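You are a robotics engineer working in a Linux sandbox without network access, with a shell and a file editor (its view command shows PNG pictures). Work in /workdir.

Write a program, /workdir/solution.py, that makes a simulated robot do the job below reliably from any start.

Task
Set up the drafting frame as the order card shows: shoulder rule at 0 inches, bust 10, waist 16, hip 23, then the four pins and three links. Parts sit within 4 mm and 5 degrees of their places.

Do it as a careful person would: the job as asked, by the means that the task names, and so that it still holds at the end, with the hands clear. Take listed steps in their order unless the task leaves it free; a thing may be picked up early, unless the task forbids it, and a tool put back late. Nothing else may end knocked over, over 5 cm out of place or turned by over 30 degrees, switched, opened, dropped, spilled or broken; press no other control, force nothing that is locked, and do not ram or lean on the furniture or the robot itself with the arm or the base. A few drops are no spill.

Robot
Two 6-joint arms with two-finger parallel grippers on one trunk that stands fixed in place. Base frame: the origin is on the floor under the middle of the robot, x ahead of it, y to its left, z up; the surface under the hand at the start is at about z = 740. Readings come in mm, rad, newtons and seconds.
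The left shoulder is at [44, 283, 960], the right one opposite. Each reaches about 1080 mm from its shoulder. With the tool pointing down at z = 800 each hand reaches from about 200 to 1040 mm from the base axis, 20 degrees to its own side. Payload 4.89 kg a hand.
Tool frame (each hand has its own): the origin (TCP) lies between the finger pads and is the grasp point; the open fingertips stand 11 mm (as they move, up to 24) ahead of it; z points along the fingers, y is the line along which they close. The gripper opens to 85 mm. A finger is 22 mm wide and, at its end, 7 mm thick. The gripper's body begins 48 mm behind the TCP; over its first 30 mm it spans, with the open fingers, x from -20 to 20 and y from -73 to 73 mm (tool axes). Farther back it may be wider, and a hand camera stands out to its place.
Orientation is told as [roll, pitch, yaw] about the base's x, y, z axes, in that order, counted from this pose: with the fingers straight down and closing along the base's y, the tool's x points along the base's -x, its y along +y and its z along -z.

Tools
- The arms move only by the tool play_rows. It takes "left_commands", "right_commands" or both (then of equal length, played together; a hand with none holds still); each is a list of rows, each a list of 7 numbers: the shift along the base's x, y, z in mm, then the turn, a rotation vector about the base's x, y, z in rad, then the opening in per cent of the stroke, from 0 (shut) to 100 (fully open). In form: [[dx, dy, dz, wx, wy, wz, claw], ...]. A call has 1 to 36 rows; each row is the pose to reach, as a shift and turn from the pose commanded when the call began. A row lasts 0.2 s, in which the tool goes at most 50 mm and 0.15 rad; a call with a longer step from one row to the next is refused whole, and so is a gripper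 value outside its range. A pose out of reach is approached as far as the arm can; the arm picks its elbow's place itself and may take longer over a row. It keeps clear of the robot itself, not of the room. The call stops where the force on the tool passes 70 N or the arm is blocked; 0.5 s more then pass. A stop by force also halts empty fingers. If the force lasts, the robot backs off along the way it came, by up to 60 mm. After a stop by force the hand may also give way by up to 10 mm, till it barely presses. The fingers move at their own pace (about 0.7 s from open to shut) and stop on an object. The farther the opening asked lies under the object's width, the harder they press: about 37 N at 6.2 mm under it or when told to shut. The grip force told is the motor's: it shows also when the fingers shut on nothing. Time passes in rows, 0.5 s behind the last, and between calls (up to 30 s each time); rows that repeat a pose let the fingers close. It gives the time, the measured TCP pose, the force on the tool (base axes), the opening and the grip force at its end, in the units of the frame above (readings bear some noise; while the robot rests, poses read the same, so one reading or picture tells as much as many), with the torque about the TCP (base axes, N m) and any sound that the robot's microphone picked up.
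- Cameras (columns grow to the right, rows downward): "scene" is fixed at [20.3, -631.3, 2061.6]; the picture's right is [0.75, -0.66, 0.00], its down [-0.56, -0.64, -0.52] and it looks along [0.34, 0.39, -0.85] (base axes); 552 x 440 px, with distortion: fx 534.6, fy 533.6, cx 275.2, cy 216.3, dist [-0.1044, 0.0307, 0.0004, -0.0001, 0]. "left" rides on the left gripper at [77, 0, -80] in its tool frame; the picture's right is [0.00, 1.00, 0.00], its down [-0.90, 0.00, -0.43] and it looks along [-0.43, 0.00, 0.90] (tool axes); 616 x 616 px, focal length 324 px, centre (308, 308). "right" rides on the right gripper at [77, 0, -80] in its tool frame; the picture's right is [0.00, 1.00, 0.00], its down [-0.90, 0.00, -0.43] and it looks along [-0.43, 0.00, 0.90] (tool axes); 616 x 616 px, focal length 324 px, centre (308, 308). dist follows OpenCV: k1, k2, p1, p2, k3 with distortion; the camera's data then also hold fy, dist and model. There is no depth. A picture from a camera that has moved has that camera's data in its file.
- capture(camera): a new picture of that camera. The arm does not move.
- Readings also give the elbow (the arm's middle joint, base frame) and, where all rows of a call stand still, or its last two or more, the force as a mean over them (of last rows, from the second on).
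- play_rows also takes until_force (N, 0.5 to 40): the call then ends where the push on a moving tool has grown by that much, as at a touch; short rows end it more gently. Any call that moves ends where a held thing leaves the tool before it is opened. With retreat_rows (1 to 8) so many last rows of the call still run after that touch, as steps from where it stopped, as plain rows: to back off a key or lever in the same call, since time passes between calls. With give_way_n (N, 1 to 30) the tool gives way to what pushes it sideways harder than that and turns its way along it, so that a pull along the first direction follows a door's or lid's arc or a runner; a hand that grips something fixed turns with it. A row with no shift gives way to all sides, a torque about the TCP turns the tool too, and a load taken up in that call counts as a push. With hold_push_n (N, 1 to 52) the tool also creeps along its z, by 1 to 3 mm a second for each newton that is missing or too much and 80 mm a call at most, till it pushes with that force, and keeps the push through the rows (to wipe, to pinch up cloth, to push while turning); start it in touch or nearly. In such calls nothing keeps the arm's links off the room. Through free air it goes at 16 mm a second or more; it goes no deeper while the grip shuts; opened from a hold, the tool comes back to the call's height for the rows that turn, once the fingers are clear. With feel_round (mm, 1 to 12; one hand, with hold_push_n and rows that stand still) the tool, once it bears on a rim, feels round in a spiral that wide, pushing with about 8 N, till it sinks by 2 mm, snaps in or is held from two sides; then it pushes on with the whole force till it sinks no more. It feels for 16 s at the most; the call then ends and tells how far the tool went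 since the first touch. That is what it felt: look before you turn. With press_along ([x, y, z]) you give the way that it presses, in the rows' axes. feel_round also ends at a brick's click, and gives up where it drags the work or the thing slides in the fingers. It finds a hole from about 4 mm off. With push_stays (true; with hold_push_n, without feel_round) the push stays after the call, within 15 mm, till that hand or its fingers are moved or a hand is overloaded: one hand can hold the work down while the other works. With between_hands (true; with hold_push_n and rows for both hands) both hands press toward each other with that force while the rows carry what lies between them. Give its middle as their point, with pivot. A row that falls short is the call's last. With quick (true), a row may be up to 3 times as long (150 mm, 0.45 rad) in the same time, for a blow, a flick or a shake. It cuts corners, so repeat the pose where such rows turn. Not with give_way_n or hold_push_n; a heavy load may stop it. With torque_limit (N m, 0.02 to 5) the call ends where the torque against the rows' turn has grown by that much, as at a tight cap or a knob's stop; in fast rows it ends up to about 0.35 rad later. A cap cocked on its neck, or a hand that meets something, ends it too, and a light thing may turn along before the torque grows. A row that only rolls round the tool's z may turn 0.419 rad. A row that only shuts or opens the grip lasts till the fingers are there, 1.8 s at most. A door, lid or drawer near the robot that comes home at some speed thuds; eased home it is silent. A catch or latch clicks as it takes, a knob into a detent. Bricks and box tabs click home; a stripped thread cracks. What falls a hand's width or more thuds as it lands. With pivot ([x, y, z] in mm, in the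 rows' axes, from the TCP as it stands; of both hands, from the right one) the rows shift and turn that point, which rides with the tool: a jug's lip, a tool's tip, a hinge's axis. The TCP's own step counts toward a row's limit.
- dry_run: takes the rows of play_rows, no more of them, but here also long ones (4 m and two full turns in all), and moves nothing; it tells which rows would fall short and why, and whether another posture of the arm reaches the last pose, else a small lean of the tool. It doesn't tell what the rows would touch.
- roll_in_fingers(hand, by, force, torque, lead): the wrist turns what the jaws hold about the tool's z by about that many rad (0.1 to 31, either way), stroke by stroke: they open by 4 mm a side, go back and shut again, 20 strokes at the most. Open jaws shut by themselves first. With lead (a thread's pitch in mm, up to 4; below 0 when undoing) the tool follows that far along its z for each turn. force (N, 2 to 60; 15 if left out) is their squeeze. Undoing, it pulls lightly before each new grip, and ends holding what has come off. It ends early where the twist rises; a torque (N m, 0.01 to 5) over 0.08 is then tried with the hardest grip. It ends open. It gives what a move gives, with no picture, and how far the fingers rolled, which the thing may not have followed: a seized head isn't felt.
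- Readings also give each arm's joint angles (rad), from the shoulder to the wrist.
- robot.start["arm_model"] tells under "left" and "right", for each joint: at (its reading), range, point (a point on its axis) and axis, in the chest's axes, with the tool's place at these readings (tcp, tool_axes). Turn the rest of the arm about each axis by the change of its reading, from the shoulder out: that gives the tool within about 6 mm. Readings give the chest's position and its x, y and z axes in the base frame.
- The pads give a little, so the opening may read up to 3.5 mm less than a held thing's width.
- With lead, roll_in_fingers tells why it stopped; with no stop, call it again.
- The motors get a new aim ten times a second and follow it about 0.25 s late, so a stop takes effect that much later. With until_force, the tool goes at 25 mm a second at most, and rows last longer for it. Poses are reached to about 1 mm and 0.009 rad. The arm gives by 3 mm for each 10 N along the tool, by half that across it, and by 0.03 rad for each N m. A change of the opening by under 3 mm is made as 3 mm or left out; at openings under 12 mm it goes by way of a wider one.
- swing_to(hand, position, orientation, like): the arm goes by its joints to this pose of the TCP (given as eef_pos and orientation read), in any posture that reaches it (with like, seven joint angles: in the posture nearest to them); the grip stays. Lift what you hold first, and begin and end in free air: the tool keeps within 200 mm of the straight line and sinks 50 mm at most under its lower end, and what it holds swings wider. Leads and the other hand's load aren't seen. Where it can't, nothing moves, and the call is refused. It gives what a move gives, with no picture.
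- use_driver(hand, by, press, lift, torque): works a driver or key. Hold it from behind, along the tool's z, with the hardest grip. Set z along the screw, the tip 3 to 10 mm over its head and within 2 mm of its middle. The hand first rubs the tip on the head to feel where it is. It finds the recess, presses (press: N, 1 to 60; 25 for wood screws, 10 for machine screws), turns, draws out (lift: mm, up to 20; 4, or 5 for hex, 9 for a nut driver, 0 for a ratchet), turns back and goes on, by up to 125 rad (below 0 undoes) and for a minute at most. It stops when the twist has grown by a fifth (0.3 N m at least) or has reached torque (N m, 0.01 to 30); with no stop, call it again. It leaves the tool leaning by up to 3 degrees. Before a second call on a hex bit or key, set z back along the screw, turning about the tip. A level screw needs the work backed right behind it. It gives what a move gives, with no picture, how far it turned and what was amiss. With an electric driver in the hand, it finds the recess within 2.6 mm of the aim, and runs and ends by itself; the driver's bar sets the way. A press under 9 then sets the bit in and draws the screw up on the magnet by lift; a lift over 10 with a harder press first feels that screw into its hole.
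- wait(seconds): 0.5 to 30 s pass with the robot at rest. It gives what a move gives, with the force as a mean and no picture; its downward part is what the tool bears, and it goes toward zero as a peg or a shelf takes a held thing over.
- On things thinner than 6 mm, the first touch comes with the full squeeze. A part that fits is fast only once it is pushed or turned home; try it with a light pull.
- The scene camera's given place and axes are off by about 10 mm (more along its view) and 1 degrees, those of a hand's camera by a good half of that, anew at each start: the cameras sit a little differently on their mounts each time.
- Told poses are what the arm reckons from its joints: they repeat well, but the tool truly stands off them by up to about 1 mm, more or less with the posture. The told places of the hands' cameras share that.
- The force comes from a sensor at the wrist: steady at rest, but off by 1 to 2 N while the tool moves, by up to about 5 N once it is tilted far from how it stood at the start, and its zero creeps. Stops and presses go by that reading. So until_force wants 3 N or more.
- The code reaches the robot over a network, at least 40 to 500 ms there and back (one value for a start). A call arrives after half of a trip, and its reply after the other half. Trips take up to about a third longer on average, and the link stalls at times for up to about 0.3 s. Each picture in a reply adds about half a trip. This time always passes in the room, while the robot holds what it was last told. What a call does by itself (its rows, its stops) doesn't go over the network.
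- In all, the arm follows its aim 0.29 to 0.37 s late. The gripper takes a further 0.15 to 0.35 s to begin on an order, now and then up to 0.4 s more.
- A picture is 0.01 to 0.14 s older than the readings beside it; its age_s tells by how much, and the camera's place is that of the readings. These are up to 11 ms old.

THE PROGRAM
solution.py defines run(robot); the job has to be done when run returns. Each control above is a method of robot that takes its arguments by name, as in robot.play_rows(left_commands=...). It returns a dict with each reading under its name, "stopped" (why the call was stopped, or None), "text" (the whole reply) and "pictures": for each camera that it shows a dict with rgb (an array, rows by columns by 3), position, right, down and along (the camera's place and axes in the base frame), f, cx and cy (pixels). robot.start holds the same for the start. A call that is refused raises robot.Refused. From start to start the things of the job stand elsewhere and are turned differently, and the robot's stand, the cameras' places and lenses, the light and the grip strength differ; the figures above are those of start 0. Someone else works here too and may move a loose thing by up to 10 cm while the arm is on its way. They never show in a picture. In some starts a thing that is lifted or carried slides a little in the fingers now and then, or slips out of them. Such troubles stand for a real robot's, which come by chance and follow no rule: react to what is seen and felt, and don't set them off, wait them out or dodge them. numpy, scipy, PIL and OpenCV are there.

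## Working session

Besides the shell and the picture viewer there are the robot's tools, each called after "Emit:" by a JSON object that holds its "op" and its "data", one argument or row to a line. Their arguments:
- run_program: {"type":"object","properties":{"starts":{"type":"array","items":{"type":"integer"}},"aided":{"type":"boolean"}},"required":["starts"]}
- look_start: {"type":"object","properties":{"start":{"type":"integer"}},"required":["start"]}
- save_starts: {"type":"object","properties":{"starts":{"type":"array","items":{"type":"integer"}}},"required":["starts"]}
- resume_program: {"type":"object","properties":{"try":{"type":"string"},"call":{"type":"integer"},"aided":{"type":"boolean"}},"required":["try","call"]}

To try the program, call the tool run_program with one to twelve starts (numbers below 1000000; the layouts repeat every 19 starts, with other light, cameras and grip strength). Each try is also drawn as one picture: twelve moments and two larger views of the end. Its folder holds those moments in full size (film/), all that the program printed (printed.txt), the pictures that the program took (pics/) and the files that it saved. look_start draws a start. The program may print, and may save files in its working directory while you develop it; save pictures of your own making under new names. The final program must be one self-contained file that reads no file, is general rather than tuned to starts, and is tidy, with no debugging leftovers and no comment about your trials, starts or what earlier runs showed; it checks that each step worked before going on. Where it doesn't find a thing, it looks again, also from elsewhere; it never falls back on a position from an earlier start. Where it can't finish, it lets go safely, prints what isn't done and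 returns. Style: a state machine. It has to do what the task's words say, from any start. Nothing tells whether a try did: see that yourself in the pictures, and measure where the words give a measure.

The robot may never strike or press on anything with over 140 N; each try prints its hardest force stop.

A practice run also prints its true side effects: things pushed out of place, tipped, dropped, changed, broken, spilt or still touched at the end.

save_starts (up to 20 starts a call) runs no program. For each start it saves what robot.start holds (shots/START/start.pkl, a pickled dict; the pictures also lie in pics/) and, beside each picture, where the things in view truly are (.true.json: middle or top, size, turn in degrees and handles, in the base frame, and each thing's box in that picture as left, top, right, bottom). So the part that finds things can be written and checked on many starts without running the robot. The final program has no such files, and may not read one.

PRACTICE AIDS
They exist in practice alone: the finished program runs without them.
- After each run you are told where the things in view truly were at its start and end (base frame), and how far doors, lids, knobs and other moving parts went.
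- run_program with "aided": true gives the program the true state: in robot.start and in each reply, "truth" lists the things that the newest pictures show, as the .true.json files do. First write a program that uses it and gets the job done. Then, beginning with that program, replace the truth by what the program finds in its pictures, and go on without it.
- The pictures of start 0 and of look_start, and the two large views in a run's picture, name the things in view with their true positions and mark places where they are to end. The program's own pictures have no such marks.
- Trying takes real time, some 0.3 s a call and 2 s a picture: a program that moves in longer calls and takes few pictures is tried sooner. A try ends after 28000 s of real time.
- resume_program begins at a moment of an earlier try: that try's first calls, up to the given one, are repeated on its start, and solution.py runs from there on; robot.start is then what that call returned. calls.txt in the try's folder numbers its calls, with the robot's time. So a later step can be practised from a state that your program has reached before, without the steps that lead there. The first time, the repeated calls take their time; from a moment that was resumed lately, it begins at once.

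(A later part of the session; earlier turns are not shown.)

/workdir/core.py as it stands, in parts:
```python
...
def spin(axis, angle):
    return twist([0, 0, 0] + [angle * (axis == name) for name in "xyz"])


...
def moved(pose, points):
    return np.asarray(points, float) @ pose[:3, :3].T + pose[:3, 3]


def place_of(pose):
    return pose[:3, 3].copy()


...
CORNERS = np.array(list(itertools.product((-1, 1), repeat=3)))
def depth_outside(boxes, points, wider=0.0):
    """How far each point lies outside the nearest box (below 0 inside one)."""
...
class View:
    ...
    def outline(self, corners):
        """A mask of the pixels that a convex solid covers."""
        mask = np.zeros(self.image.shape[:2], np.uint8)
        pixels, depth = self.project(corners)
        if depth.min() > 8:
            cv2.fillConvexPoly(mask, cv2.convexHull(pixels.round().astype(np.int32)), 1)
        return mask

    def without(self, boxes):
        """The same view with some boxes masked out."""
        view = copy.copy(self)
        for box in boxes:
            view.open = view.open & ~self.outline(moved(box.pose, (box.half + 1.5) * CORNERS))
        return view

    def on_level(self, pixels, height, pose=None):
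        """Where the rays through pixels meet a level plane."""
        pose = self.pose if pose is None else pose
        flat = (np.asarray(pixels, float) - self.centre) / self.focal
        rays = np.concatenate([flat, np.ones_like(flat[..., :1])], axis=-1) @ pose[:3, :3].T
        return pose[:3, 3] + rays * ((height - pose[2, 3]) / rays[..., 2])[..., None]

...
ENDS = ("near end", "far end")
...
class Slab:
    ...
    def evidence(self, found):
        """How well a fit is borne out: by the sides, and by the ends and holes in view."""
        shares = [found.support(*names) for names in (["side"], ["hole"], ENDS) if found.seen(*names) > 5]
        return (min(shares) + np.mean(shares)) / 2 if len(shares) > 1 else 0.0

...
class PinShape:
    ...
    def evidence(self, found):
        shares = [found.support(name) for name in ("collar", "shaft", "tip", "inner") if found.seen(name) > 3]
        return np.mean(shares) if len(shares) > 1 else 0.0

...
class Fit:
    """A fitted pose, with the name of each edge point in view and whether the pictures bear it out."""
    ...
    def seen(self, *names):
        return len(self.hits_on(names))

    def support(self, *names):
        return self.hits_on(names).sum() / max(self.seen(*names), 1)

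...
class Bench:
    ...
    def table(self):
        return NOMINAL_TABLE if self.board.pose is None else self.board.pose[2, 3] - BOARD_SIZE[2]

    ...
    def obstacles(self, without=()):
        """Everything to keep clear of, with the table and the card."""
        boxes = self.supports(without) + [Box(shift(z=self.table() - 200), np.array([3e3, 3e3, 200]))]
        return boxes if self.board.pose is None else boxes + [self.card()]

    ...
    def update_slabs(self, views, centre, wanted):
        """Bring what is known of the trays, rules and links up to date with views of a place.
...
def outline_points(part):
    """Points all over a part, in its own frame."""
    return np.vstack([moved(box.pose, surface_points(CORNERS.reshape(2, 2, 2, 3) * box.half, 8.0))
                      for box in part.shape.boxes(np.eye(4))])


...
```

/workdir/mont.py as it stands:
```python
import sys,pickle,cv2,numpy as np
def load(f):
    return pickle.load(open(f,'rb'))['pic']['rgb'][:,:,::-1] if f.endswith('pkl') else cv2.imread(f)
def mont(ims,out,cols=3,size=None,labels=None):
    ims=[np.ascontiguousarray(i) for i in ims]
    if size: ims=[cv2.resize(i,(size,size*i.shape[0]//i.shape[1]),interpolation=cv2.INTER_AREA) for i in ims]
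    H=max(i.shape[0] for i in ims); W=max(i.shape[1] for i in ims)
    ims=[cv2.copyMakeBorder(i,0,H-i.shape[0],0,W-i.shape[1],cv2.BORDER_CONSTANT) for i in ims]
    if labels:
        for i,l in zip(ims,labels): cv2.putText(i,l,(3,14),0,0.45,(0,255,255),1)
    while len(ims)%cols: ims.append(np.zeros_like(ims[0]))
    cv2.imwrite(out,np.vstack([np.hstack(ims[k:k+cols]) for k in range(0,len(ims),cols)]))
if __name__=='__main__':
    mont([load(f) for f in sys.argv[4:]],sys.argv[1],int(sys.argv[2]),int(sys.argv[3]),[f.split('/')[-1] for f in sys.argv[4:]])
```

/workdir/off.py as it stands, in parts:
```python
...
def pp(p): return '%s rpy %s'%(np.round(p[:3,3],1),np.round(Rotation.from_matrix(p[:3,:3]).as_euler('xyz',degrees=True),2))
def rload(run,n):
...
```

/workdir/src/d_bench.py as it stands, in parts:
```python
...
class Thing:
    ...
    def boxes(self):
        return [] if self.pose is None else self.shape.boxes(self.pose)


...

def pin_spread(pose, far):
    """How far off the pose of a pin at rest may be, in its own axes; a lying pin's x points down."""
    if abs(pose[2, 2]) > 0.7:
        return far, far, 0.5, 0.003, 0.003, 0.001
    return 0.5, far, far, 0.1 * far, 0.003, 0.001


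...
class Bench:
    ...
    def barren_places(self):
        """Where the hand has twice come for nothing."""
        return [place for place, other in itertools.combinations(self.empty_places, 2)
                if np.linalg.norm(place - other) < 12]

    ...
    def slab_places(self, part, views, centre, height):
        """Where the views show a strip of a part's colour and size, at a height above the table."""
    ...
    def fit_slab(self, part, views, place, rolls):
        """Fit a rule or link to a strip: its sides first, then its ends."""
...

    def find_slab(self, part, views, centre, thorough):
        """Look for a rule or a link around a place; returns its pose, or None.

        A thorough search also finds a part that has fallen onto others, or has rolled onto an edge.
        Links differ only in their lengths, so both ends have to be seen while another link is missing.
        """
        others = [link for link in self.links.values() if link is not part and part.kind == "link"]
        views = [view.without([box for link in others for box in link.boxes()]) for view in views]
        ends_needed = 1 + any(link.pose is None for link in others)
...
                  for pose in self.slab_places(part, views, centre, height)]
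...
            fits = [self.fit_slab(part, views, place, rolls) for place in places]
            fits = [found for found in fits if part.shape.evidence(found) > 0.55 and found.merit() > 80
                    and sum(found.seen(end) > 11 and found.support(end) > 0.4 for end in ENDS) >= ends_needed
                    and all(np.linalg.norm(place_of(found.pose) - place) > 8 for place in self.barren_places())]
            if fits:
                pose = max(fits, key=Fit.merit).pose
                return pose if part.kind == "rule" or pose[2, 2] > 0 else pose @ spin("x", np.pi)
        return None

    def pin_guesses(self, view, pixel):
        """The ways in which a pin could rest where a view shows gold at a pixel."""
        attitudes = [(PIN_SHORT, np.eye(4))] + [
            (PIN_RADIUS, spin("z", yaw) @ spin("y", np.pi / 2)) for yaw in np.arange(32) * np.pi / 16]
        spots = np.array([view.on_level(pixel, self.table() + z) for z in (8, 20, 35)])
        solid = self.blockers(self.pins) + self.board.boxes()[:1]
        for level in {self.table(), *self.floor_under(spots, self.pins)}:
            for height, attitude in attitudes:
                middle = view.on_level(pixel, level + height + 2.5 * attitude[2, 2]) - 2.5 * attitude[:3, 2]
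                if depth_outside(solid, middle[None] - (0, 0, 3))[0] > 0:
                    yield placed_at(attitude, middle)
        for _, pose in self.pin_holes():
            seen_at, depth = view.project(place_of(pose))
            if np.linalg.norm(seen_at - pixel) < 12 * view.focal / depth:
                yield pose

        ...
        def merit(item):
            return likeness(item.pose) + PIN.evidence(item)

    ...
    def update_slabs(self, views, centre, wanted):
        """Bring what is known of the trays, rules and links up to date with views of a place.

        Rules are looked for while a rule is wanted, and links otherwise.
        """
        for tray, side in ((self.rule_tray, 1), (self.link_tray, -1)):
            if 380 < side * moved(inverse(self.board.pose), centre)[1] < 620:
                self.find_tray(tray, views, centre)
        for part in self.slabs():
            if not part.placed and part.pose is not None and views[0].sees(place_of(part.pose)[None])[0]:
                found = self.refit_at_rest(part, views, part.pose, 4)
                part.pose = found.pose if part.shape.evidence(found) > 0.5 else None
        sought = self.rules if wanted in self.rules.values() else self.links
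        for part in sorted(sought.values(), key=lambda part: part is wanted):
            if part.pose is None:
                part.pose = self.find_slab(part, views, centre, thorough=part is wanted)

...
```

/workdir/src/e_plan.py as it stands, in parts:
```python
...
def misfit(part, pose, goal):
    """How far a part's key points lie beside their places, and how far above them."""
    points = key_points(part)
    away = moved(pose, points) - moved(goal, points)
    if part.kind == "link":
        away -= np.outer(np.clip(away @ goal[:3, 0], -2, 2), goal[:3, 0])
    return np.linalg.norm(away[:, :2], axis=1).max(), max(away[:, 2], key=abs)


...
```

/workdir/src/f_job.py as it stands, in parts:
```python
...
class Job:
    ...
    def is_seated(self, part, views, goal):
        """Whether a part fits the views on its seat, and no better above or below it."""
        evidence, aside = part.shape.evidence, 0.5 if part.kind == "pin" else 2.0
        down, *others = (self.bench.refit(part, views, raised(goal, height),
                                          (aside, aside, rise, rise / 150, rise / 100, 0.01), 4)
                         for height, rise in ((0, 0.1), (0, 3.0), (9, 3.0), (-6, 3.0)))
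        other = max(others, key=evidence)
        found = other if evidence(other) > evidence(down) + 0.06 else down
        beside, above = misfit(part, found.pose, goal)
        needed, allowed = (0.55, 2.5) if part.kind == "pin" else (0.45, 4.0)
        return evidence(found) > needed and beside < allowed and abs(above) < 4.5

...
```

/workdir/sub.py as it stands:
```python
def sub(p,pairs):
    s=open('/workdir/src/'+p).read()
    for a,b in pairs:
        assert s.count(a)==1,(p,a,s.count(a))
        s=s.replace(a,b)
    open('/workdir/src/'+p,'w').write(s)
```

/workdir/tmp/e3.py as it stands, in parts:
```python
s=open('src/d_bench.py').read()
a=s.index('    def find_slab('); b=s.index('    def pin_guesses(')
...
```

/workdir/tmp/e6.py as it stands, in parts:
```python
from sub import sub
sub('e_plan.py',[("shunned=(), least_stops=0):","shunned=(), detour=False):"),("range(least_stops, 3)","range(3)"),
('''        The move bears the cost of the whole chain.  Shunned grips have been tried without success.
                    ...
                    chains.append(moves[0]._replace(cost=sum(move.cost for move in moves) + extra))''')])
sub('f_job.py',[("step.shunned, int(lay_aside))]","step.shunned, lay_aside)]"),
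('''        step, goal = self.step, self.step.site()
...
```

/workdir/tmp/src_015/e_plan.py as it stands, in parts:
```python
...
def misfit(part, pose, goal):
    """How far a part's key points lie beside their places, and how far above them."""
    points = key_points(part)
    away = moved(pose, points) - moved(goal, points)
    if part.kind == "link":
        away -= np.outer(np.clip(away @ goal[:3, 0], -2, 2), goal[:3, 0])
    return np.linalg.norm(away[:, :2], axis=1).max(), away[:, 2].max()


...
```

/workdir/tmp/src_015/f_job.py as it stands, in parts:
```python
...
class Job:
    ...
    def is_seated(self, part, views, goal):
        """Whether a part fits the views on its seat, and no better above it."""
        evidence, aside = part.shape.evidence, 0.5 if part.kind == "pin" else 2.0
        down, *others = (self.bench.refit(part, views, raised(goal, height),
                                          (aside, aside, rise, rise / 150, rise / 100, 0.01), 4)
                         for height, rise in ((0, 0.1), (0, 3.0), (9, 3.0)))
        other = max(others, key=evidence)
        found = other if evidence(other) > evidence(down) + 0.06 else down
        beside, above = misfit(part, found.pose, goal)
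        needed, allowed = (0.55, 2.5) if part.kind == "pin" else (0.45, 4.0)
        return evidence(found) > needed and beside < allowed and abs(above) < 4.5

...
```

View /workdir/tmp/m.png

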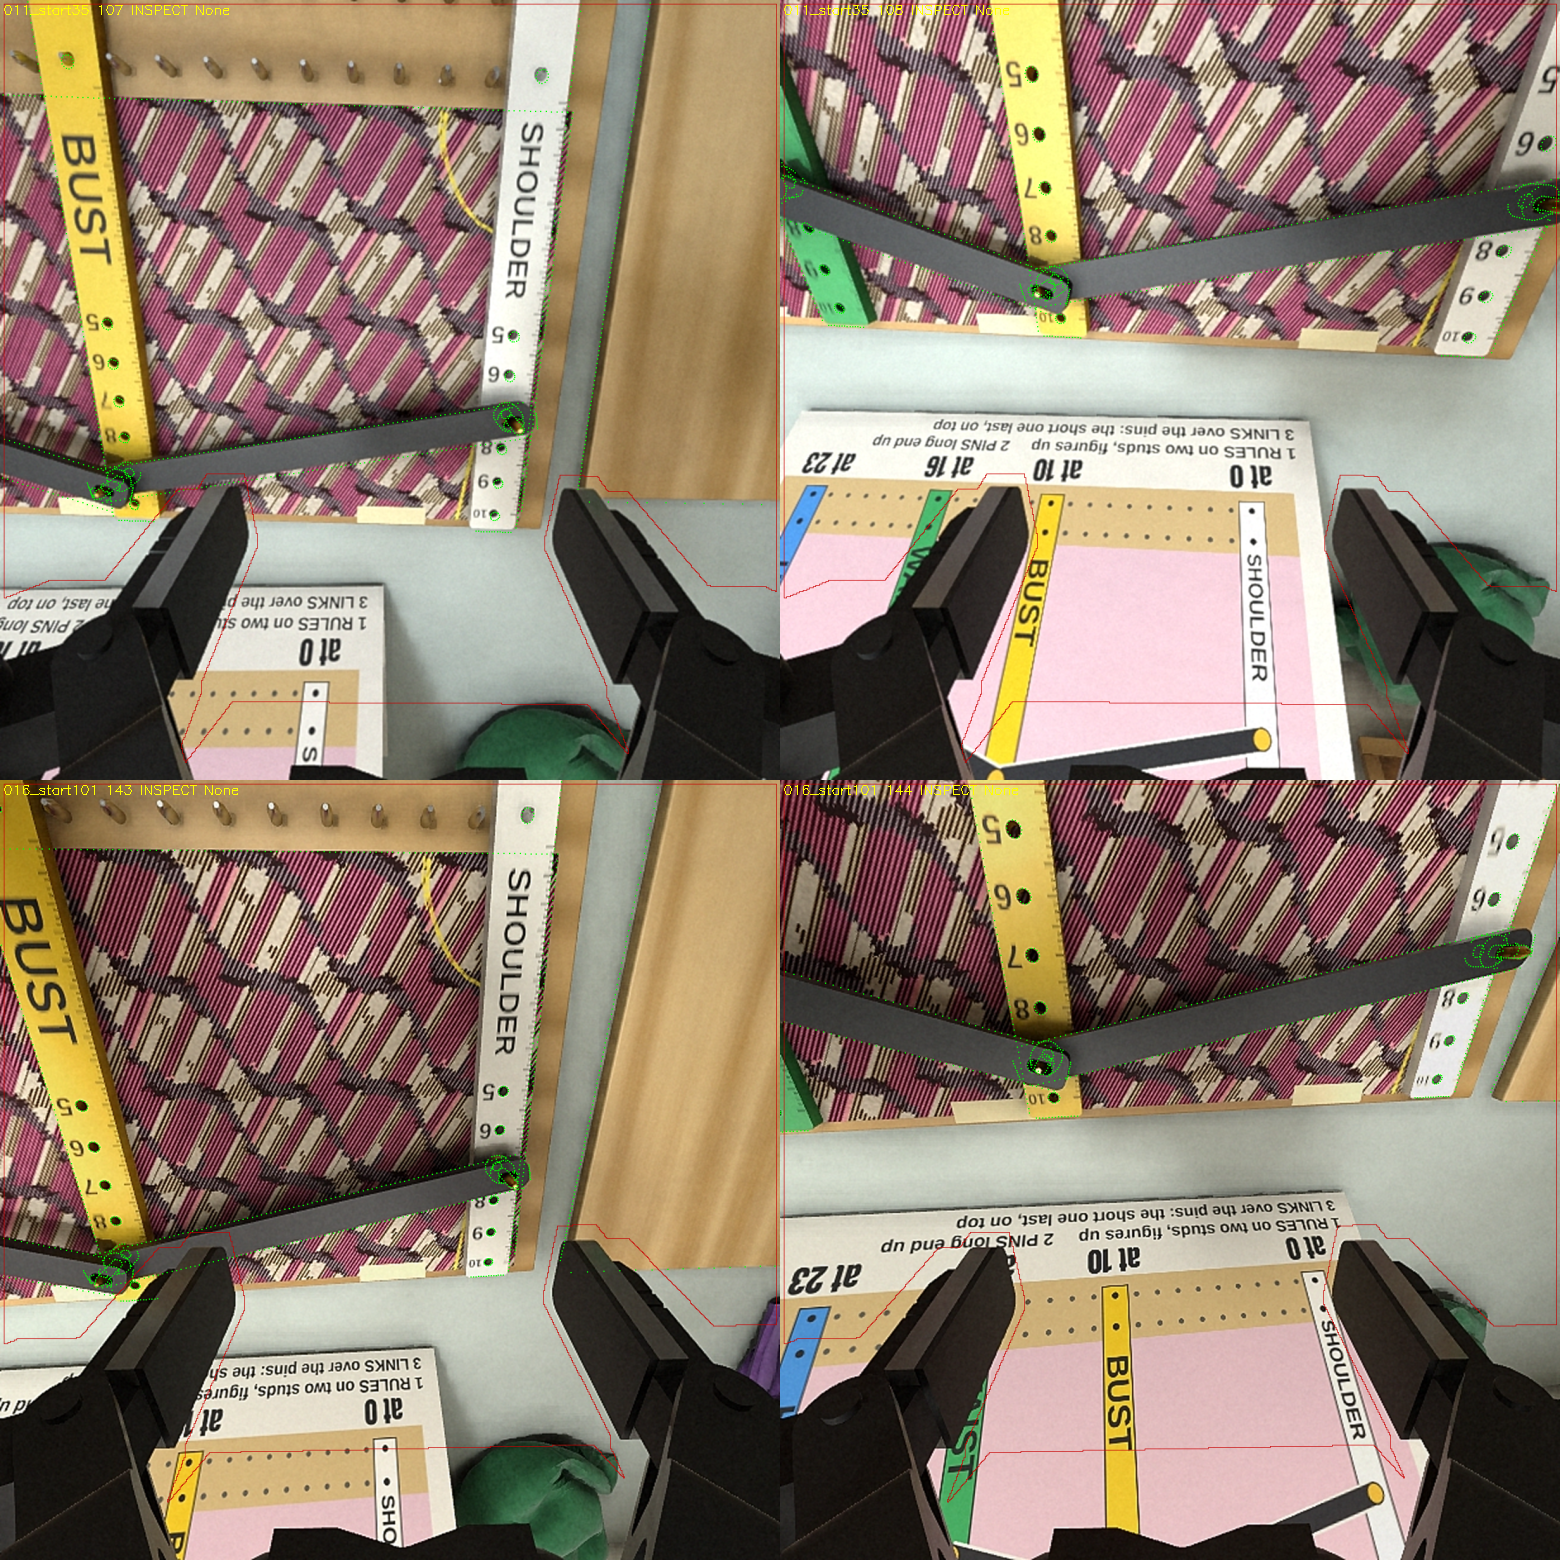

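```bash
cd /workdir && cat > tmp/e7.py <<'EOF'
from sub import sub
sub('e_plan.py',[("max(away[:, 2], key=abs)","away[:, 2].max()")])
sub('f_job.py',[("(9, 3.0), (-6, 3.0)))","(9, 3.0)))"),("no better above or below it","no better above it")])
s=open('src/d_bench.py').read()
a=s.index('    def find_slab('); b=s.index('    def pin_guesses(')
s=s[:a]+'''    def find_slab(self, part, views, centre, thorough):
        """Look for a rule or a link around a place; returns its pose, or None.

        A thorough search also finds a part that has fallen onto others, or has rolled onto an edge.
        Links differ only in their lengths, so both ends have to be seen while another link is missing.
        """
        others = [link for link in self.links.values() if link is not part and part.kind == "link"]
        views = [view.without([box for link in others for box in link.boxes()]) for view in views]
        ends_needed = 1 + any(link.pose is None for link in others)

        def is_borne_out(found):
            return (part.shape.evidence(found) > 0.55 and found.merit() > 80
                    and sum(found.seen(end) > 11 and found.support(end) > 0.4 for end in ENDS) >= ends_needed
                    and (part.kind == "rule" or colour_share(part, views, found.pose) > 0.6)
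                    and all(np.linalg.norm(place_of(found.pose) - place) > 8 for place in self.barren_places()))

        places = [pose for height in (20, 33, 46)[:1 + 2 * thorough]
                  for pose in self.slab_places(part, views, centre, height)]
        for rolls in ([0], [-0.4, 0.4, -0.8, 0.8, -1.5, 1.5])[:1 + thorough]:
            fits = list(filter(is_borne_out, (self.fit_slab(part, views, place, rolls) for place in places)))
            if fits:
                pose = max(fits, key=Fit.merit).pose
                return pose if part.kind == "rule" or pose[2, 2] > 0 else pose @ spin("x", np.pi)
        return None

'''+s[b:]
s=s.replace('''def pin_spread(''','''def colour_share(part, views, pose):
    """How much of a rule's or link's outline has its colour, in the view that shows most of that."""
    masks = [view.open & view.outline(moved(pose, (part.shape.half - 1) * CORNERS)) for view in views]
    return max((part.shape.colour(view.image) * mask).sum() / max(mask.sum(), 300) for view, mask in zip(views, masks))


def pin_spread(''')
s=s.replace("thorough=part is wanted)",'thorough=part is wanted or part.kind == "rule")')
open('src/d_bench.py','w').write(s)
EOF
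PYTHONPATH=. python3 tmp/e7.py && python3 build.py && time KIND=link python3 t21.py 016 009_start7 011 2>&1 | cut -c1-400
```

```text
009_start7 . 89[me!!368/83,] . .
011_start20 
011_start21 . . 82[meMISS,] . . . . . .
011_start22 . .
011_start28 .
011_start30 . .
011_start31 .
011_start32 . 73[meMISS,shMISS,] . . . .
011_start35 .
011_start36 .
011_start41 .
011_start48 . . . . . .
011_start50 . .
016_start100 . 80[loMISS,meMISS,] . . 99[lo!!1/-3,]
016_start101 . . . . . . .
016_start102 
016_start103 . . . .
016_start104 . . . . . . . . . . . 186[me!!837/49,] . . . . 208[lo!!11/61,] . . . . 247[shMISS*,] . 251[shMISS*,] 279[sh!!14/79,] . . 312[sh!!355/85,] . 353[sh!!350/80,]
016_start105 . . . .
016_start106 . . . . . . . 155[me!!1/-5,] . . .
016_start107 . . 96[meMISS,] . . . 134[lo!!1/-3,] 150[sh!!686/87,] . . 158[sh!!10/-3,] . 220[sh!!1190/80,] . 275[sh!!20/-0,] . 281[sh!!311/83,]
real	5m54.012s
user	11m27.595s
sys	0m2.857s
```

```bash
cd /workdir && cat > t43.py <<'EOF'
import os; os.environ['OMP_NUM_THREADS']=os.environ['OPENBLAS_NUM_THREADS']='1'
from off import *
import sys,core
from multiprocessing import Pool
cv2.setNumThreads(1)
def fs(F): return ' '.join('%s:%d/%.2f' % (n, F.seen(n), F.support(n)) for n in np.unique(F.names))
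def one(a):
    run,n,name=a.split(':'); vs=[rload(run,int(n)+k) for k in (0,1)]; B=vs[0].B
    p,q=[v.on_level(v.centre+(0,-87),B.table()+15) for v in vs]; centre=(p+q)/2
    sought=list((B.rules if name in B.rules else B.links).values()); part=next(x for x in sought if x.name.startswith(name))
    for x in sought:
        if not x.placed: x.pose=None
    out=[a+' '+str([(t['centre'],t['yaw'],t['tilt']) for t in vs[0].d['truth'] if part.name in t['name']])]
    _f=B.fit_slab
    def f(p,v,place,rolls):
        F=_f(p,v,place,rolls)
        if p is part and p.shape.evidence(F)>0.5 and F.merit()>60:
            out.append('   %d %s %s m%d ev%.2f col%.2f gap %.1f'%(rolls!=[0],pp(F.pose),fs(F),F.merit(),p.shape.evidence(F),colour_share(p,v,F.pose),depth_outside(B.obstacles([p]),moved(F.pose,outline_points(p))).min()))
        return F
    B.fit_slab=f; B.update_slabs(vs,centre,part); return '\n'.join(out)
for r in Pool(2).imap(one,sys.argv[1:]): print(r)
EOF
python3 t43.py 009_start7:89:medium 016_start104:{186:medium,208:long,279:short,312:short,353:short} 016_start106:155:medium 016_start107:{134:long,150:short,220:short,281:short,156:short} | cut -c1-200
```

```text
009_start7:89:medium [([650.0, -425.0, 760.0], 0.0, 0)]
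   0 [ 483.  -149.6  764.4] rpy [-0.1  -0.72 91.13] far end:46/0.46 side:185/0.88 m135 ev0.56 col0.37 gap 3.9
   1 [ 475.9 -101.4  763.8] rpy [96.83  0.22 91.14] far end:46/0.61 near end:23/0.83 side:238/0.98 m255 ev0.76 col0.86 gap -1.5
   1 [ 436.9 -138.5  767. ] rpy [-100.78   -2.27   89.3 ] far end:46/0.61 side:181/0.84 m133 ev0.67 col0.92 gap 11.4
016_start104:186:medium [([750.0, -475.0, 760.0], 0.0, 0)]
   0 [828.2 361.1 737.2] rpy [-49.69   0.22   0.15] far end:21/0.57 near end:22/0.55 side:70/1.00 m75 ev0.67 col0.78 gap -13.9
   0 [722.3 361.6 736.7] rpy [-49.    -0.07  -0.13] far end:21/0.62 near end:14/0.71 side:70/1.00 m81 ev0.74 col0.91 gap -14.1
016_start104:208:long [([873.0, 177.0, 778.0], 100.0, 4)]
   0 [873.7 176.9 777. ] rpy [ -9.89   4.35 100.28] far end:9/0.89 near end:39/0.97 side:348/0.84 m282 ev0.87 col0.99 gap -4.0
   0 [873.7 176.9 776.9] rpy [ -9.65   4.31 100.29] far end:9/0.78 near end:39/0.97 side:348/0.82 m268 ev0.85 col0.99 gap -4.0
   0 [872.  173.5 788.5] rpy [-65.16   4.29 100.31] far end:23/0.57 near end:46/0.46 side:357/0.91 m294 ev0.60 col0.97 gap -3.2
016_start104:279:short [([872.0, -25.0, 787.0], -107.0, 1)]
   0 [870.5 -30.7 786.6] rpy [ 0.45  0.75 73.35] near end:6/0.67 side:186/0.75 m96 ev0.69 col0.98 gap -3.4
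   1 [862.1 -32.3 780.8] rpy [99.6   0.75 73.37] far end:3/0.00 near end:18/0.67 side:180/0.91 m149 ev0.65 col0.72 gap -4.1
016_start104:312:short [([872.0, -25.0, 787.0], -107.0, 1)]
   1 [ 544.1 -392.   750.4] rpy [90.54 -0.11 90.53] far end:23/1.00 near end:37/0.70 side:169/0.65 m89 ev0.69 col0.95 gap 1.5
   1 [ 577.7 -221.1  753.1] rpy [-93.79  -1.09  90.64] near end:23/0.78 side:81/0.98 m90 ev0.83 col0.62 gap 2.4
   1 [ 575.8 -234.7  775.3] rpy [84.22 -0.69 90.41] near end:23/0.70 side:76/1.00 m85 ev0.77 col0.62 gap 11.6
016_start104:353:short [([872.0, -25.0, 787.0], -107.0, 1)]
   1 [ 578.2 -212.3  751.6] rpy [81.29  1.1  89.99] near end:23/0.70 side:77/0.97 m82 ev0.77 col0.73 gap 0.6
016_start106:155:medium [([843.0, -488.0, 766.0], -25.0, 8)]
   0 [ 843.  -487.   766.3] rpy [  0.14   3.22 155.17] far end:23/1.00 near end:32/1.00 side:212/0.94 m243 ev0.96 col0.97 gap -0.4
   0 [ 843.  -487.   766.3] rpy [  0.2    3.28 155.18] far end:23/1.00 near end:32/1.00 side:212/0.95 m245 ev0.96 col0.97 gap -0.3
   0 [ 843.  -487.   766.3] rpy [  0.2    3.22 155.17] far end:23/1.00 near end:32/1.00 side:212/0.95 m245 ev0.96 col0.97 gap -0.4
016_start107:134:long [([774.0, 4.0, 764.0], 25.0, 5)]
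   0 [774.5   4.7 763.6] rpy [-4.15  2.03 24.83] far end:46/0.93 near end:23/0.96 side:320/0.81 m259 ev0.84 col1.00 gap -1.0
   0 [774.5   4.7 763.6] rpy [-4.15  2.03 24.83] far end:46/0.93 near end:23/0.96 side:320/0.81 m261 ev0.84 col1.00 gap -1.0
   0 [774.3   5.  763.6] rpy [ 1.27  1.98 24.82] far end:46/0.91 near end:23/0.96 side:319/0.89 m310 ev0.90 col1.00 gap -1.8
016_start107:150:short [([722.0, -383.0, 760.0], -1.0, 0)]
   1 [537.7 278.  751.5] rpy [93.08 -0.39 90.09] far end:46/0.43 near end:46/0.65 side:236/0.89 m194 ev0.63 col0.73 gap -1.2
016_start107:220:short [([769.0, -202.0, 779.0], 43.0, 7)]
   1 [690.2 985.5 750.3] rpy [-92.89   4.05   2.36] far end:23/0.35 near end:14/0.57 side:116/0.96 m101 ev0.56 col0.64 gap -7.1
   1 [687.1 975.7 767.4] rpy [-92.32   4.04   2.39] far end:23/0.35 near end:7/1.00 side:110/0.95 m100 ev0.61 col0.62 gap 10.0
   1 [685.7 966.5 783.5] rpy [-91.86   2.84   1.7 ] far end:23/0.39 side:105/0.95 m90 ev0.53 col0.60 gap 28.1
016_start107:281:short [([769.0, -202.0, 779.0], 43.0, 7)]
   1 [ 496.3 -347.7  750. ] rpy [89.54  0.23 90.16] far end:23/1.00 near end:44/0.61 side:171/0.65 m86 ev0.68 col1.00 gap -0.8
016_start107:156:short [([769.0, -202.0, 779.0], 43.0, 7)]
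   0 [ 768.7 -202.6  779.5] rpy [-2.28 -6.6  43.48] far end:1/0.00 near end:37/0.92 side:204/0.89 m190 ev0.89 col0.96 gap -0.5
   0 [ 768.7 -202.6  779.5] rpy [-2.28 -6.6  43.48] far end:1/0.00 near end:37/0.92 side:204/0.89 m190 ev0.89 col0.96 gap -0.5
   0 [ 768.7 -202.6  779.5] rpy [-2.28 -6.6  43.48] far end:1/0.00 near end:37/0.92 side:204/0.89 m190 ev0.89 col0.96 gap -0.5
```

```bash
cd /workdir && cat > tmp/e8.py <<'EOF'
from sub import sub
sub('d_bench.py',[('''            return (part.shape.evidence(found) > 0.55 and found.merit() > 80
                    and sum(found.seen(end) > 11 and found.support(end) > 0.4 for end in ENDS) >= ends_needed
                    and (part.kind == "rule" or colour_share(part, views, found.pose) > 0.6)
''','''            like_shadow = part.kind == "link" and abs(found.pose[2, 2]) < 0.8
            evidence, merit = (0.78, 150) if like_shadow else (0.55, 80)
            return (part.shape.evidence(found) > evidence and found.merit() > merit
                    and sum(found.seen(end) > 11 and found.support(end) > 0.4 for end in ENDS) >= ends_needed
                    and (part.kind == "rule" or colour_share(part, views, found.pose) > 0.6)
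'''),
('''                pose = max(fits, key=Fit.merit).pose
                return pose if part.kind''','''                pose = max(fits, key=lambda found: found.merit() * part.shape.evidence(found)).pose
                return pose if part.kind''')])
EOF
PYTHONPATH=. python3 tmp/e8.py && cp -r src tmp/src_016 && cat tmp/params.py && python3 build.py dev.py stress.py tmp/params.py && python3 -c "import solution"
```

```text
SP.update(rule=0.35, pin=0.35, link=0.35); SEED=1; MAXD=2; BIAS=0.7
```

Emit:
{"op": "run_program", "data": {
  "starts": [108,109,110,111,112,113,114,115],
  "aided": true
}}

```text
start 108: the program ran to its end; ended at 845 s after 465 calls; force stops 0; side effects: none; picture: runs/017_start108/film.png
truly, at the start (base frame, mm): drafting board middle [755.0, -94.0, 754.0], turned -91.0 degrees; white shoulder rule middle [768.0, 352.0, 757.0], turned -90.0 degrees; width pin middle [646.0, -632.0, 768.0], turned 94.0 degrees; yellow bust rule middle [738.0, 504.0, 755.0], turned -83.0 degrees; width pin middle [705.0, -628.0, 768.0], turned 94.0 degrees; green waist rule middle [768.0, 290.0, 757.0], turned -90.0 degrees; width pin middle [758.0, -708.0, 748.0], turned -171.0 degrees; blue hip rule middle [768.0, 414.0, 757.0], turned -90.0 degrees; width pin middle [825.0, -619.0, 768.0], turned 94.0 degrees; long link middle [787.0, -483.0, 760.0], turned -174.0 degrees; short link middle [759.0, -528.0, 760.0], turned 4.0 degrees; medium link middle [762.0, -578.0, 760.0], turned 4.0 degrees; link board middle [761.0, -556.0, 748.0], turned -86.0 degrees; rule board middle [768.0, 383.0, 746.0], turned -90.0 degrees
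truly, at the end (base frame, mm): drafting board middle [755.0, -94.0, 754.0], turned -91.0 degrees; white shoulder rule middle [769.0, 198.0, 759.0], turned -91.0 degrees; width pin middle [610.0, -458.0, 748.0], turned -85.0 degrees; yellow bust rule middle [763.0, -56.0, 759.0], turned -91.0 degrees; width pin middle [889.0, -58.0, 776.0], turned 133.0 degrees; green waist rule middle [760.0, -208.0, 759.0], turned -91.0 degrees; width pin middle [830.0, -388.0, 776.0], turned 149.0 degrees; blue hip rule middle [756.0, -386.0, 759.0], turned -91.0 degrees; width pin middle [844.0, 196.0, 776.0], turned 163.0 degrees; long link middle [787.0, -482.0, 760.0], turned -175.0 degrees; short link middle [760.0, -535.0, 760.0], turned 3.0 degrees; medium link middle [762.0, -578.0, 760.0], turned 4.0 degrees; link board middle [761.0, -556.0, 748.0], turned -86.0 degrees; order card middle [1102.0, -94.0, 873.0], turned -86.0 degrees; orange t-shirt middle [1243.0, -444.0, 769.0], its own corners (two of the hem, then the upper outer ends) [[1223.0, -492.0, 741.0], [1229.0, -426.0, 741.0], [1223.0, -358.0, 741.0], [1281.0, -509.0, 741.0]], the middle of its top edge [1258.0, -389.0, 762.0], 20% lying open
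solution.py:2415: UserWarning: Gimbal lock detected. Setting third angle to zero since it is not possible to uniquely determine all angles.
  try: after(self, r, time.process_time() - t, *a)
drop: hip rule at y 182
hip rule: DROPPED
drop: shoulder pin at y 203
shoulder pin: DROPPED
drop: bust pin at y -347
bust pin: DROPPED
drop: waist pin at y -403
waist pin: DROPPED
waist pin: the fingers did not close on it
waist pin: the fingers did not close on it
nudge: pin right tip [23.  2.  4.] by [-90.   2.   0.] [ 691.6 -455.7  748.3] r[  1.1  90.
waist pin: the fingers did not close on it
waist pin: the fingers did not close on it
waist pin: the fingers did not close on it
nudge: pin right tip [-24.   1.   4.] by [130.  -4.   0.] [ 754.1 -513.7  763.3] r[109.7  
Traceback (most recent call last):
TypeError: list indices must be integers or slices, not float

start 109: the program ran to its end; ended at 431 s after 214 calls; force stops 0; side effects: none; picture: runs/017_start109/film.png
truly, at the start (base frame, mm): drafting board middle [678.0, 63.0, 754.0], turned -90.0 degrees; white shoulder rule middle [668.0, 502.0, 757.0], turned -90.0 degrees; width pin middle [501.0, -533.0, 748.0], turned -4.0 degrees; yellow bust rule middle [668.0, 626.0, 757.0], turned -90.0 degrees; width pin middle [553.0, -535.0, 748.0], turned 5.0 degrees; green waist rule middle [668.0, 440.0, 757.0], turned -90.0 degrees; width pin middle [640.0, -463.0, 768.0], turned 89.0 degrees; blue hip rule middle [668.0, 564.0, 757.0], turned -90.0 degrees; width pin middle [785.0, -511.0, 761.0], turned 21.0 degrees; long link middle [642.0, -317.0, 760.0], turned -1.0 degrees; short link middle [641.0, -367.0, 760.0], turned -1.0 degrees; medium link middle [641.0, -417.0, 760.0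], turned -1.0 degrees; link board middle [641.0, -395.0, 748.0], turned -91.0 degrees; rule board middle [668.0, 533.0, 746.0], turned -90.0 degrees; order card middle [992.0, 27.0, 873.0], turned -88.0 degrees
truly, at the end (base frame, mm): drafting board middle [678.0, 63.0, 754.0], turned -90.0 degrees; white shoulder rule middle [683.0, 355.0, 759.0], turned -90.0 degrees; width pin middle [501.0, -533.0, 748.0], turned -4.0 degrees; yellow bust rule middle [685.0, 101.0, 759.0], turned -90.0 degrees; width pin middle [581.0, -463.0, 768.0], turned 135.0 degrees; green waist rule middle [686.0, -51.0, 759.0], turned -89.0 degrees; width pin middle [757.0, 355.0, 776.0], turned -173.0 degrees; blue hip rule middle [687.0, -229.0, 759.0], turned -89.0 degrees; width pin middle [811.0, 101.0, 776.0], turned 127.0 degrees; long link middle [642.0, -317.0, 760.0], turned -1.0 degrees; short link middle [641.0, -367.0, 760.0], turned -1.0 degrees; medium link middle [641.0, -417.0, 760.0], turned -1.0 degrees; link board middle [641.0, -395.0, 748.0], turned -91.0 degrees; rule board middle [668.0, 533.0, 746.0], turned -90.0 degrees
drop: shoulder pin at y -259
shoulder pin: DROPPED
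drop: waist pin at y -563
waist pin: DROPPED
Traceback (most recent call last):
TypeError: list indices must be integers or slices, not float

start 110: the program ran to its end; ended at 345 s after 186 calls; force stops 0; side effects: none; picture: runs/017_start110/film.png
truly, at the start (base frame, mm): drafting board middle [717.0, 59.0, 754.0], turned -91.0 degrees; white shoulder rule middle [718.0, 502.0, 757.0], turned -90.0 degrees; width pin middle [531.0, -448.0, 761.0], turned -19.0 degrees; yellow bust rule middle [718.0, 626.0, 757.0], turned -90.0 degrees; width pin middle [585.0, -510.0, 761.0], turned -56.0 degrees; green waist rule middle [718.0, 440.0, 757.0], turned -90.0 degrees; width pin middle [700.0, -471.0, 768.0], turned 90.0 degrees; blue hip rule middle [718.0, 564.0, 757.0], turned -90.0 degrees; width pin middle [760.0, -471.0, 768.0], turned 90.0 degrees; long link middle [700.0, -325.0, 760.0], turned 0.0 degrees; short link middle [700.0, -375.0, 760.0], turned 0.0 degrees; medium link middle [700.0, -425.0, 760.0], turned 0.0 degrees; link board middle [700.0, -403.0, 748.0], turned -90.0 degrees
truly, at the end (base frame, mm): drafting board middle [717.0, 59.0, 754.0], turned -91.0 degrees; white shoulder rule middle [728.0, 351.0, 759.0], turned -91.0 degrees; yellow bust rule middle [724.0, 96.0, 759.0], turned -91.0 degrees; green waist rule middle [722.0, -56.0, 759.0], turned -91.0 degrees; blue hip rule middle [719.0, -233.0, 759.0], turned -91.0 degrees; width pin middle [746.0, -57.0, 776.0], turned 118.0 degrees; long link middle [700.0, -325.0, 760.0], turned 0.0 degrees; short link middle [700.0, -375.0, 760.0], turned 0.0 degrees; medium link middle [700.0, -425.0, 760.0], turned 0.0 degrees; order card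 middle [1031.0, 39.0, 873.0], turned -90.0 degrees; link board middle [700.0, -403.0, 748.0], turned -90.0 degrees; rule board middle [718.0, 533.0, 746.0], turned -90.0 degrees
drop: bust rule at y 568
bust rule: DROPPED
shoulder pin: the fingers did not close on it
Traceback (most recent call last):
TypeError: list indices must be integers or slices, not float

start 111: the program ran to its end; ended at 617 s after 329 calls; force stops 0; side effects: none; picture: runs/017_start111/film.png
truly, at the start (base frame, mm): drafting board middle [766.0, 50.0, 754.0], turned -92.0 degrees; white shoulder rule middle [755.0, 493.0, 757.0], turned -91.0 degrees; width pin middle [640.0, -470.0, 768.0], turned 91.0 degrees; yellow bust rule middle [757.0, 617.0, 757.0], turned -91.0 degrees; width pin middle [679.0, -508.0, 761.0], turned -1.0 degrees; green waist rule middle [754.0, 431.0, 757.0], turned -91.0 degrees; width pin middle [760.0, -469.0, 768.0], turned 91.0 degrees; blue hip rule middle [756.0, 555.0, 757.0], turned -91.0 degrees; width pin middle [892.0, -552.0, 748.0], turned 1.0 degrees; long link middle [759.0, -323.0, 760.0], turned 1.0 degrees; short link middle [759.0, -373.0, 760.0], turned 1.0 degrees; medium link middle [760.0, -423.0, 760.0], turned 1.0 degrees; link board middle [759.0, -401.0, 748.0], turned -89.0 degrees
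truly, at the end (base frame, mm): drafting board middle [766.0, 50.0, 754.0], turned -92.0 degrees; white shoulder rule middle [782.0, 341.0, 759.0], turned -92.0 degrees; width pin middle [857.0, 338.0, 776.0], turned 145.0 degrees; yellow bust rule middle [775.0, 87.0, 759.0], turned -92.0 degrees; green waist rule middle [771.0, -65.0, 759.0], turned -92.0 degrees; width pin middle [795.0, -66.0, 776.0], turned -46.0 degrees; blue hip rule middle [765.0, -243.0, 759.0], turned -92.0 degrees; width pin middle [743.0, -292.0, 748.0], turned 65.0 degrees; long link middle [759.0, -323.0, 760.0], turned 1.0 degrees; short link middle [759.0, -373.0, 760.0], turned 1.0 degrees; medium link middle [760.0, -423.0, 760.0], turned 1.0 degrees; order card middle [1112.0, 50.0, 873.0], turned -89.0 degrees; link board middle [759.0, -401.0, 748.0], turned -89.0 degrees
solution.py:2415: UserWarning: Gimbal lock detected. Setting third angle to zero since it is not possible to uniquely determine all angles.
  try: after(self, r, time.process_time() - t, *a)
drop: shoulder pin at y -324
shoulder pin: DROPPED
shoulder pin: (left hand): the held thing left the tool
drop: shoulder pin at y -284
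shoulder pin: DROPPED
drop: bust pin at y -394
bust pin: DROPPED
drop: waist pin at y -568
waist pin: DROPPED
drop: waist pin at y -310
waist pin: DROPPED
Traceback (most recent call last):
TypeError: list indices must be integers or slices, not float

start 112: the program ran to its end; ended at 236 s after 136 calls; force stops 0; side effects: none; picture: runs/017_start112/film.png
truly, at the start (base frame, mm): drafting board middle [761.0, -85.0, 754.0], turned -90.0 degrees; white shoulder rule middle [768.0, 352.0, 757.0], turned -90.0 degrees; width pin middle [689.0, -658.0, 761.0], turned 53.0 degrees; yellow bust rule middle [768.0, 476.0, 757.0], turned -90.0 degrees; width pin middle [690.0, -614.0, 768.0], turned 94.0 degrees; green waist rule middle [768.0, 290.0, 757.0], turned -90.0 degrees; width pin middle [750.0, -610.0, 768.0], turned 94.0 degrees; blue hip rule middle [768.0, 414.0, 757.0], turned -90.0 degrees; width pin middle [778.0, -705.0, 748.0], turned -180.0 degrees; long link middle [740.0, -464.0, 760.0], turned 4.0 degrees; short link middle [743.0, -514.0, 760.0], turned 4.0 degrees; medium link middle [747.0, -564.0, 760.0], turned 4.0 degrees; link board middle [745.0, -542.0, 748.0], turned -86.0 degrees
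truly, at the end (base frame, mm): drafting board middle [761.0, -85.0, 754.0], turned -90.0 degrees; white shoulder rule middle [769.0, 207.0, 759.0], turned -90.0 degrees; width pin middle [689.0, -658.0, 761.0], turned 53.0 degrees; yellow bust rule middle [769.0, -47.0, 759.0], turned -90.0 degrees; width pin middle [690.0, -614.0, 768.0], turned 94.0 degrees; green waist rule middle [769.0, -199.0, 759.0], turned -90.0 degrees; width pin middle [750.0, -610.0, 768.0], turned 94.0 degrees; blue hip rule middle [762.0, -125.0, 769.0], turned -180.0 degrees; width pin middle [778.0, -705.0, 748.0], turned -180.0 degrees; long link middle [740.0, -464.0, 760.0], turned 4.0 degrees; short link middle [743.0, -514.0, 760.0], turned 4.0 degrees; medium link middle [747.0, -564.0, 760.0], turned 4.0 degrees; order card middle [1095.0, -136.0, 873.0], turned -93.0 degrees; rule board middle [768.0, 383.0, 746.0], turned -90.0 degrees
drop: shoulder rule at y 437
shoulder rule: DROPPED
Traceback (most recent call last):
TypeError: list indices must be integers or slices, not float

start 113: the program ran to its end; ended at 599 s after 295 calls; force stops 0; side effects: none; picture: runs/017_start113/film.png
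truly, at the start (base frame, mm): drafting board middle [718.0, -97.0, 754.0], turned -89.0 degrees; white shoulder rule middle [725.0, 347.0, 757.0], turned -90.0 degrees; width pin middle [532.0, -656.0, 761.0], turned -115.0 degrees; yellow bust rule middle [711.0, 505.0, 755.0], turned -107.0 degrees; width pin middle [624.0, -660.0, 761.0], turned -6.0 degrees; green waist rule middle [725.0, 285.0, 757.0], turned -90.0 degrees; width pin middle [751.0, -716.0, 761.0], turned -47.0 degrees; blue hip rule middle [725.0, 409.0, 757.0], turned -90.0 degrees; width pin middle [823.0, -702.0, 748.0], turned -177.0 degrees; long link middle [706.0, -470.0, 760.0], turned 1.0 degrees; short link middle [707.0, -520.0, 760.0], turned 1.0 degrees; medium link middle [708.0, -570.0, 760.0], turned 1.0 degrees; rule board middle [725.0, 378.0, 746.0], turned -90.0 degrees; link board middle [708.0, -548.0, 748.0], turned -89.0 degrees
truly, at the end (base frame, mm): drafting board middle [718.0, -97.0, 754.0], turned -89.0 degrees; white shoulder rule middle [721.0, 195.0, 759.0], turned -90.0 degrees; width pin middle [775.0, -58.0, 776.0], turned -121.0 degrees; yellow bust rule middle [725.0, -58.0, 759.0], turned -89.0 degrees; width pin middle [796.0, 195.0, 776.0], turned 113.0 degrees; green waist rule middle [727.0, -210.0, 759.0], turned -89.0 degrees; width pin middle [796.0, -351.0, 762.0], turned -106.0 degrees; blue hip rule middle [730.0, -388.0, 759.0], turned -89.0 degrees; width pin middle [823.0, -702.0, 748.0], turned -177.0 degrees; long link middle [706.0, -470.0, 760.0], turned 1.0 degrees; short link middle [707.0, -520.0, 760.0], turned 1.0 degrees; medium link middle [708.0, -570.0, 760.0], turned 1.0 degrees; order card middle [1051.0, -85.0,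 873.0], turned -98.0 degrees
drop: waist rule at y 323
waist rule: DROPPED
drop: hip rule at y 343
hip rule: DROPPED
drop: hip rule at y 137
hip rule: DROPPED
drop: shoulder pin at y 93
shoulder pin: DROPPED
drop: shoulder pin at y -247
shoulder pin: DROPPED
Traceback (most recent call last):
TypeError: list indices must be integers or slices, not float

start 114: the program ran to its end; ended at 446 s after 235 calls; force stops 0; side effects: none; picture: runs/017_start114/film.png
truly, at the start (base frame, mm): drafting board middle [609.0, 44.0, 754.0], turned -91.0 degrees; white shoulder rule middle [613.0, 498.0, 757.0], turned -83.0 degrees; width pin middle [435.0, -492.0, 761.0], turned -38.0 degrees; yellow bust rule middle [599.0, 621.0, 757.0], turned -83.0 degrees; width pin middle [520.0, -547.0, 748.0], turned -179.0 degrees; green waist rule middle [620.0, 437.0, 757.0], turned -83.0 degrees; width pin middle [574.0, -510.0, 761.0], turned 103.0 degrees; blue hip rule middle [606.0, 560.0, 757.0], turned -83.0 degrees; width pin middle [660.0, -471.0, 768.0], turned 90.0 degrees; long link middle [600.0, -325.0, 760.0], turned 0.0 degrees; short link middle [600.0, -375.0, 760.0], turned 0.0 degrees; medium link middle [600.0, -425.0, 760.0], turned 0.0 degrees; link board middle [600.0, -403.0, 748.0], turned -90.0 degrees; order card middle [912.0, 65.0, 873.0], turned -90.0 degrees; rule board middle [609.0, 529.0, 746.0], turned -83.0 degrees
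truly, at the end (base frame, mm): drafting board middle [609.0, 44.0, 754.0], turned -91.0 degrees; white shoulder rule middle [622.0, 336.0, 759.0], turned -91.0 degrees; width pin middle [743.0, 80.0, 776.0], turned -9.0 degrees; yellow bust rule middle [617.0, 82.0, 759.0], turned -91.0 degrees; width pin middle [660.0, -471.0, 768.0], turned -50.0 degrees; green waist rule middle [614.0, -71.0, 759.0], turned -91.0 degrees; width pin middle [688.0, -72.0, 776.0], turned -155.0 degrees; blue hip rule middle [611.0, -248.0, 759.0], turned -91.0 degrees; width pin middle [697.0, 335.0, 776.0], turned 147.0 degrees; long link middle [600.0, -325.0, 760.0], turned 0.0 degrees; short link middle [600.0, -375.0, 760.0], turned 0.0 degrees; medium link middle [600.0, -425.0, 760.0], turned 0.0 degrees; link board middle [600.0, -403.0, 748.0], turned -90.0 degrees; rule board middle [609.0, 529.0, 746.0], turned -83.0 degrees
drop: shoulder rule at y 307
shoulder rule: DROPPED
drop: hip pin at y -536
hip pin: DROPPED
Traceback (most recent call last):
TypeError: list indices must be integers or slices, not float

start 115: the program ran to its end; ended at 639 s after 325 calls; force stops 0; side effects: none; picture: runs/017_start115/film.png
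truly, at the start (base frame, mm): drafting board middle [671.0, 61.0, 754.0], turned -89.0 degrees; white shoulder rule middle [668.0, 502.0, 757.0], turned -90.0 degrees; width pin middle [528.0, -456.0, 768.0], turned 91.0 degrees; yellow bust rule middle [661.0, 661.0, 755.0], turned 74.0 degrees; width pin middle [625.0, -539.0, 748.0], turned 7.0 degrees; green waist rule middle [668.0, 440.0, 757.0], turned -90.0 degrees; width pin middle [802.0, -574.0, 761.0], turned 76.0 degrees; blue hip rule middle [668.0, 564.0, 757.0], turned -90.0 degrees; width pin middle [708.0, -454.0, 768.0], turned 91.0 degrees; long link middle [646.0, -309.0, 760.0], turned 1.0 degrees; short link middle [659.0, -369.0, 760.0], turned 180.0 degrees; medium link middle [648.0, -409.0, 760.0], turned 1.0 degrees; link board middle [647.0, -387.0, 748.0], turned -89.0 degrees
truly, at the end (base frame, mm): drafting board middle [671.0, 61.0, 754.0], turned -89.0 degrees; white shoulder rule middle [674.0, 354.0, 759.0], turned -89.0 degrees; width pin middle [749.0, 355.0, 776.0], turned -179.0 degrees; yellow bust rule middle [678.0, 100.0, 759.0], turned -89.0 degrees; width pin middle [589.0, -456.0, 768.0], turned 138.0 degrees; green waist rule middle [681.0, -53.0, 759.0], turned -89.0 degrees; width pin middle [756.0, -52.0, 776.0], turned 25.0 degrees; blue hip rule middle [683.0, -230.0, 759.0], turned -89.0 degrees; width pin middle [803.0, 102.0, 776.0], turned 144.0 degrees; long link middle [646.0, -309.0, 760.0], turned 1.0 degrees; short link middle [659.0, -369.0, 760.0], turned 180.0 degrees; medium link middle [648.0, -409.0, 760.0], turned 1.0 degrees; link board middle [647.0, -387.0, 748.0], turned -89.0 degrees; rule board middle [668.0, 533.0, 746.0], turned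 -90.0 degrees
drop: bust rule at y 245
bust rule: DROPPED
drop: waist pin at y -264
waist pin: DROPPED
hip pin: it is no longer where it was
drop: hip pin at y -592
hip pin: DROPPED
hip pin: it is no longer where it was
hip pin: it is no longer where it was
hip pin: it is no longer where it was
hip pin: it is no longer where it was
Traceback (most recent call last):
TypeError: list indices must be integers or slices, not float
```

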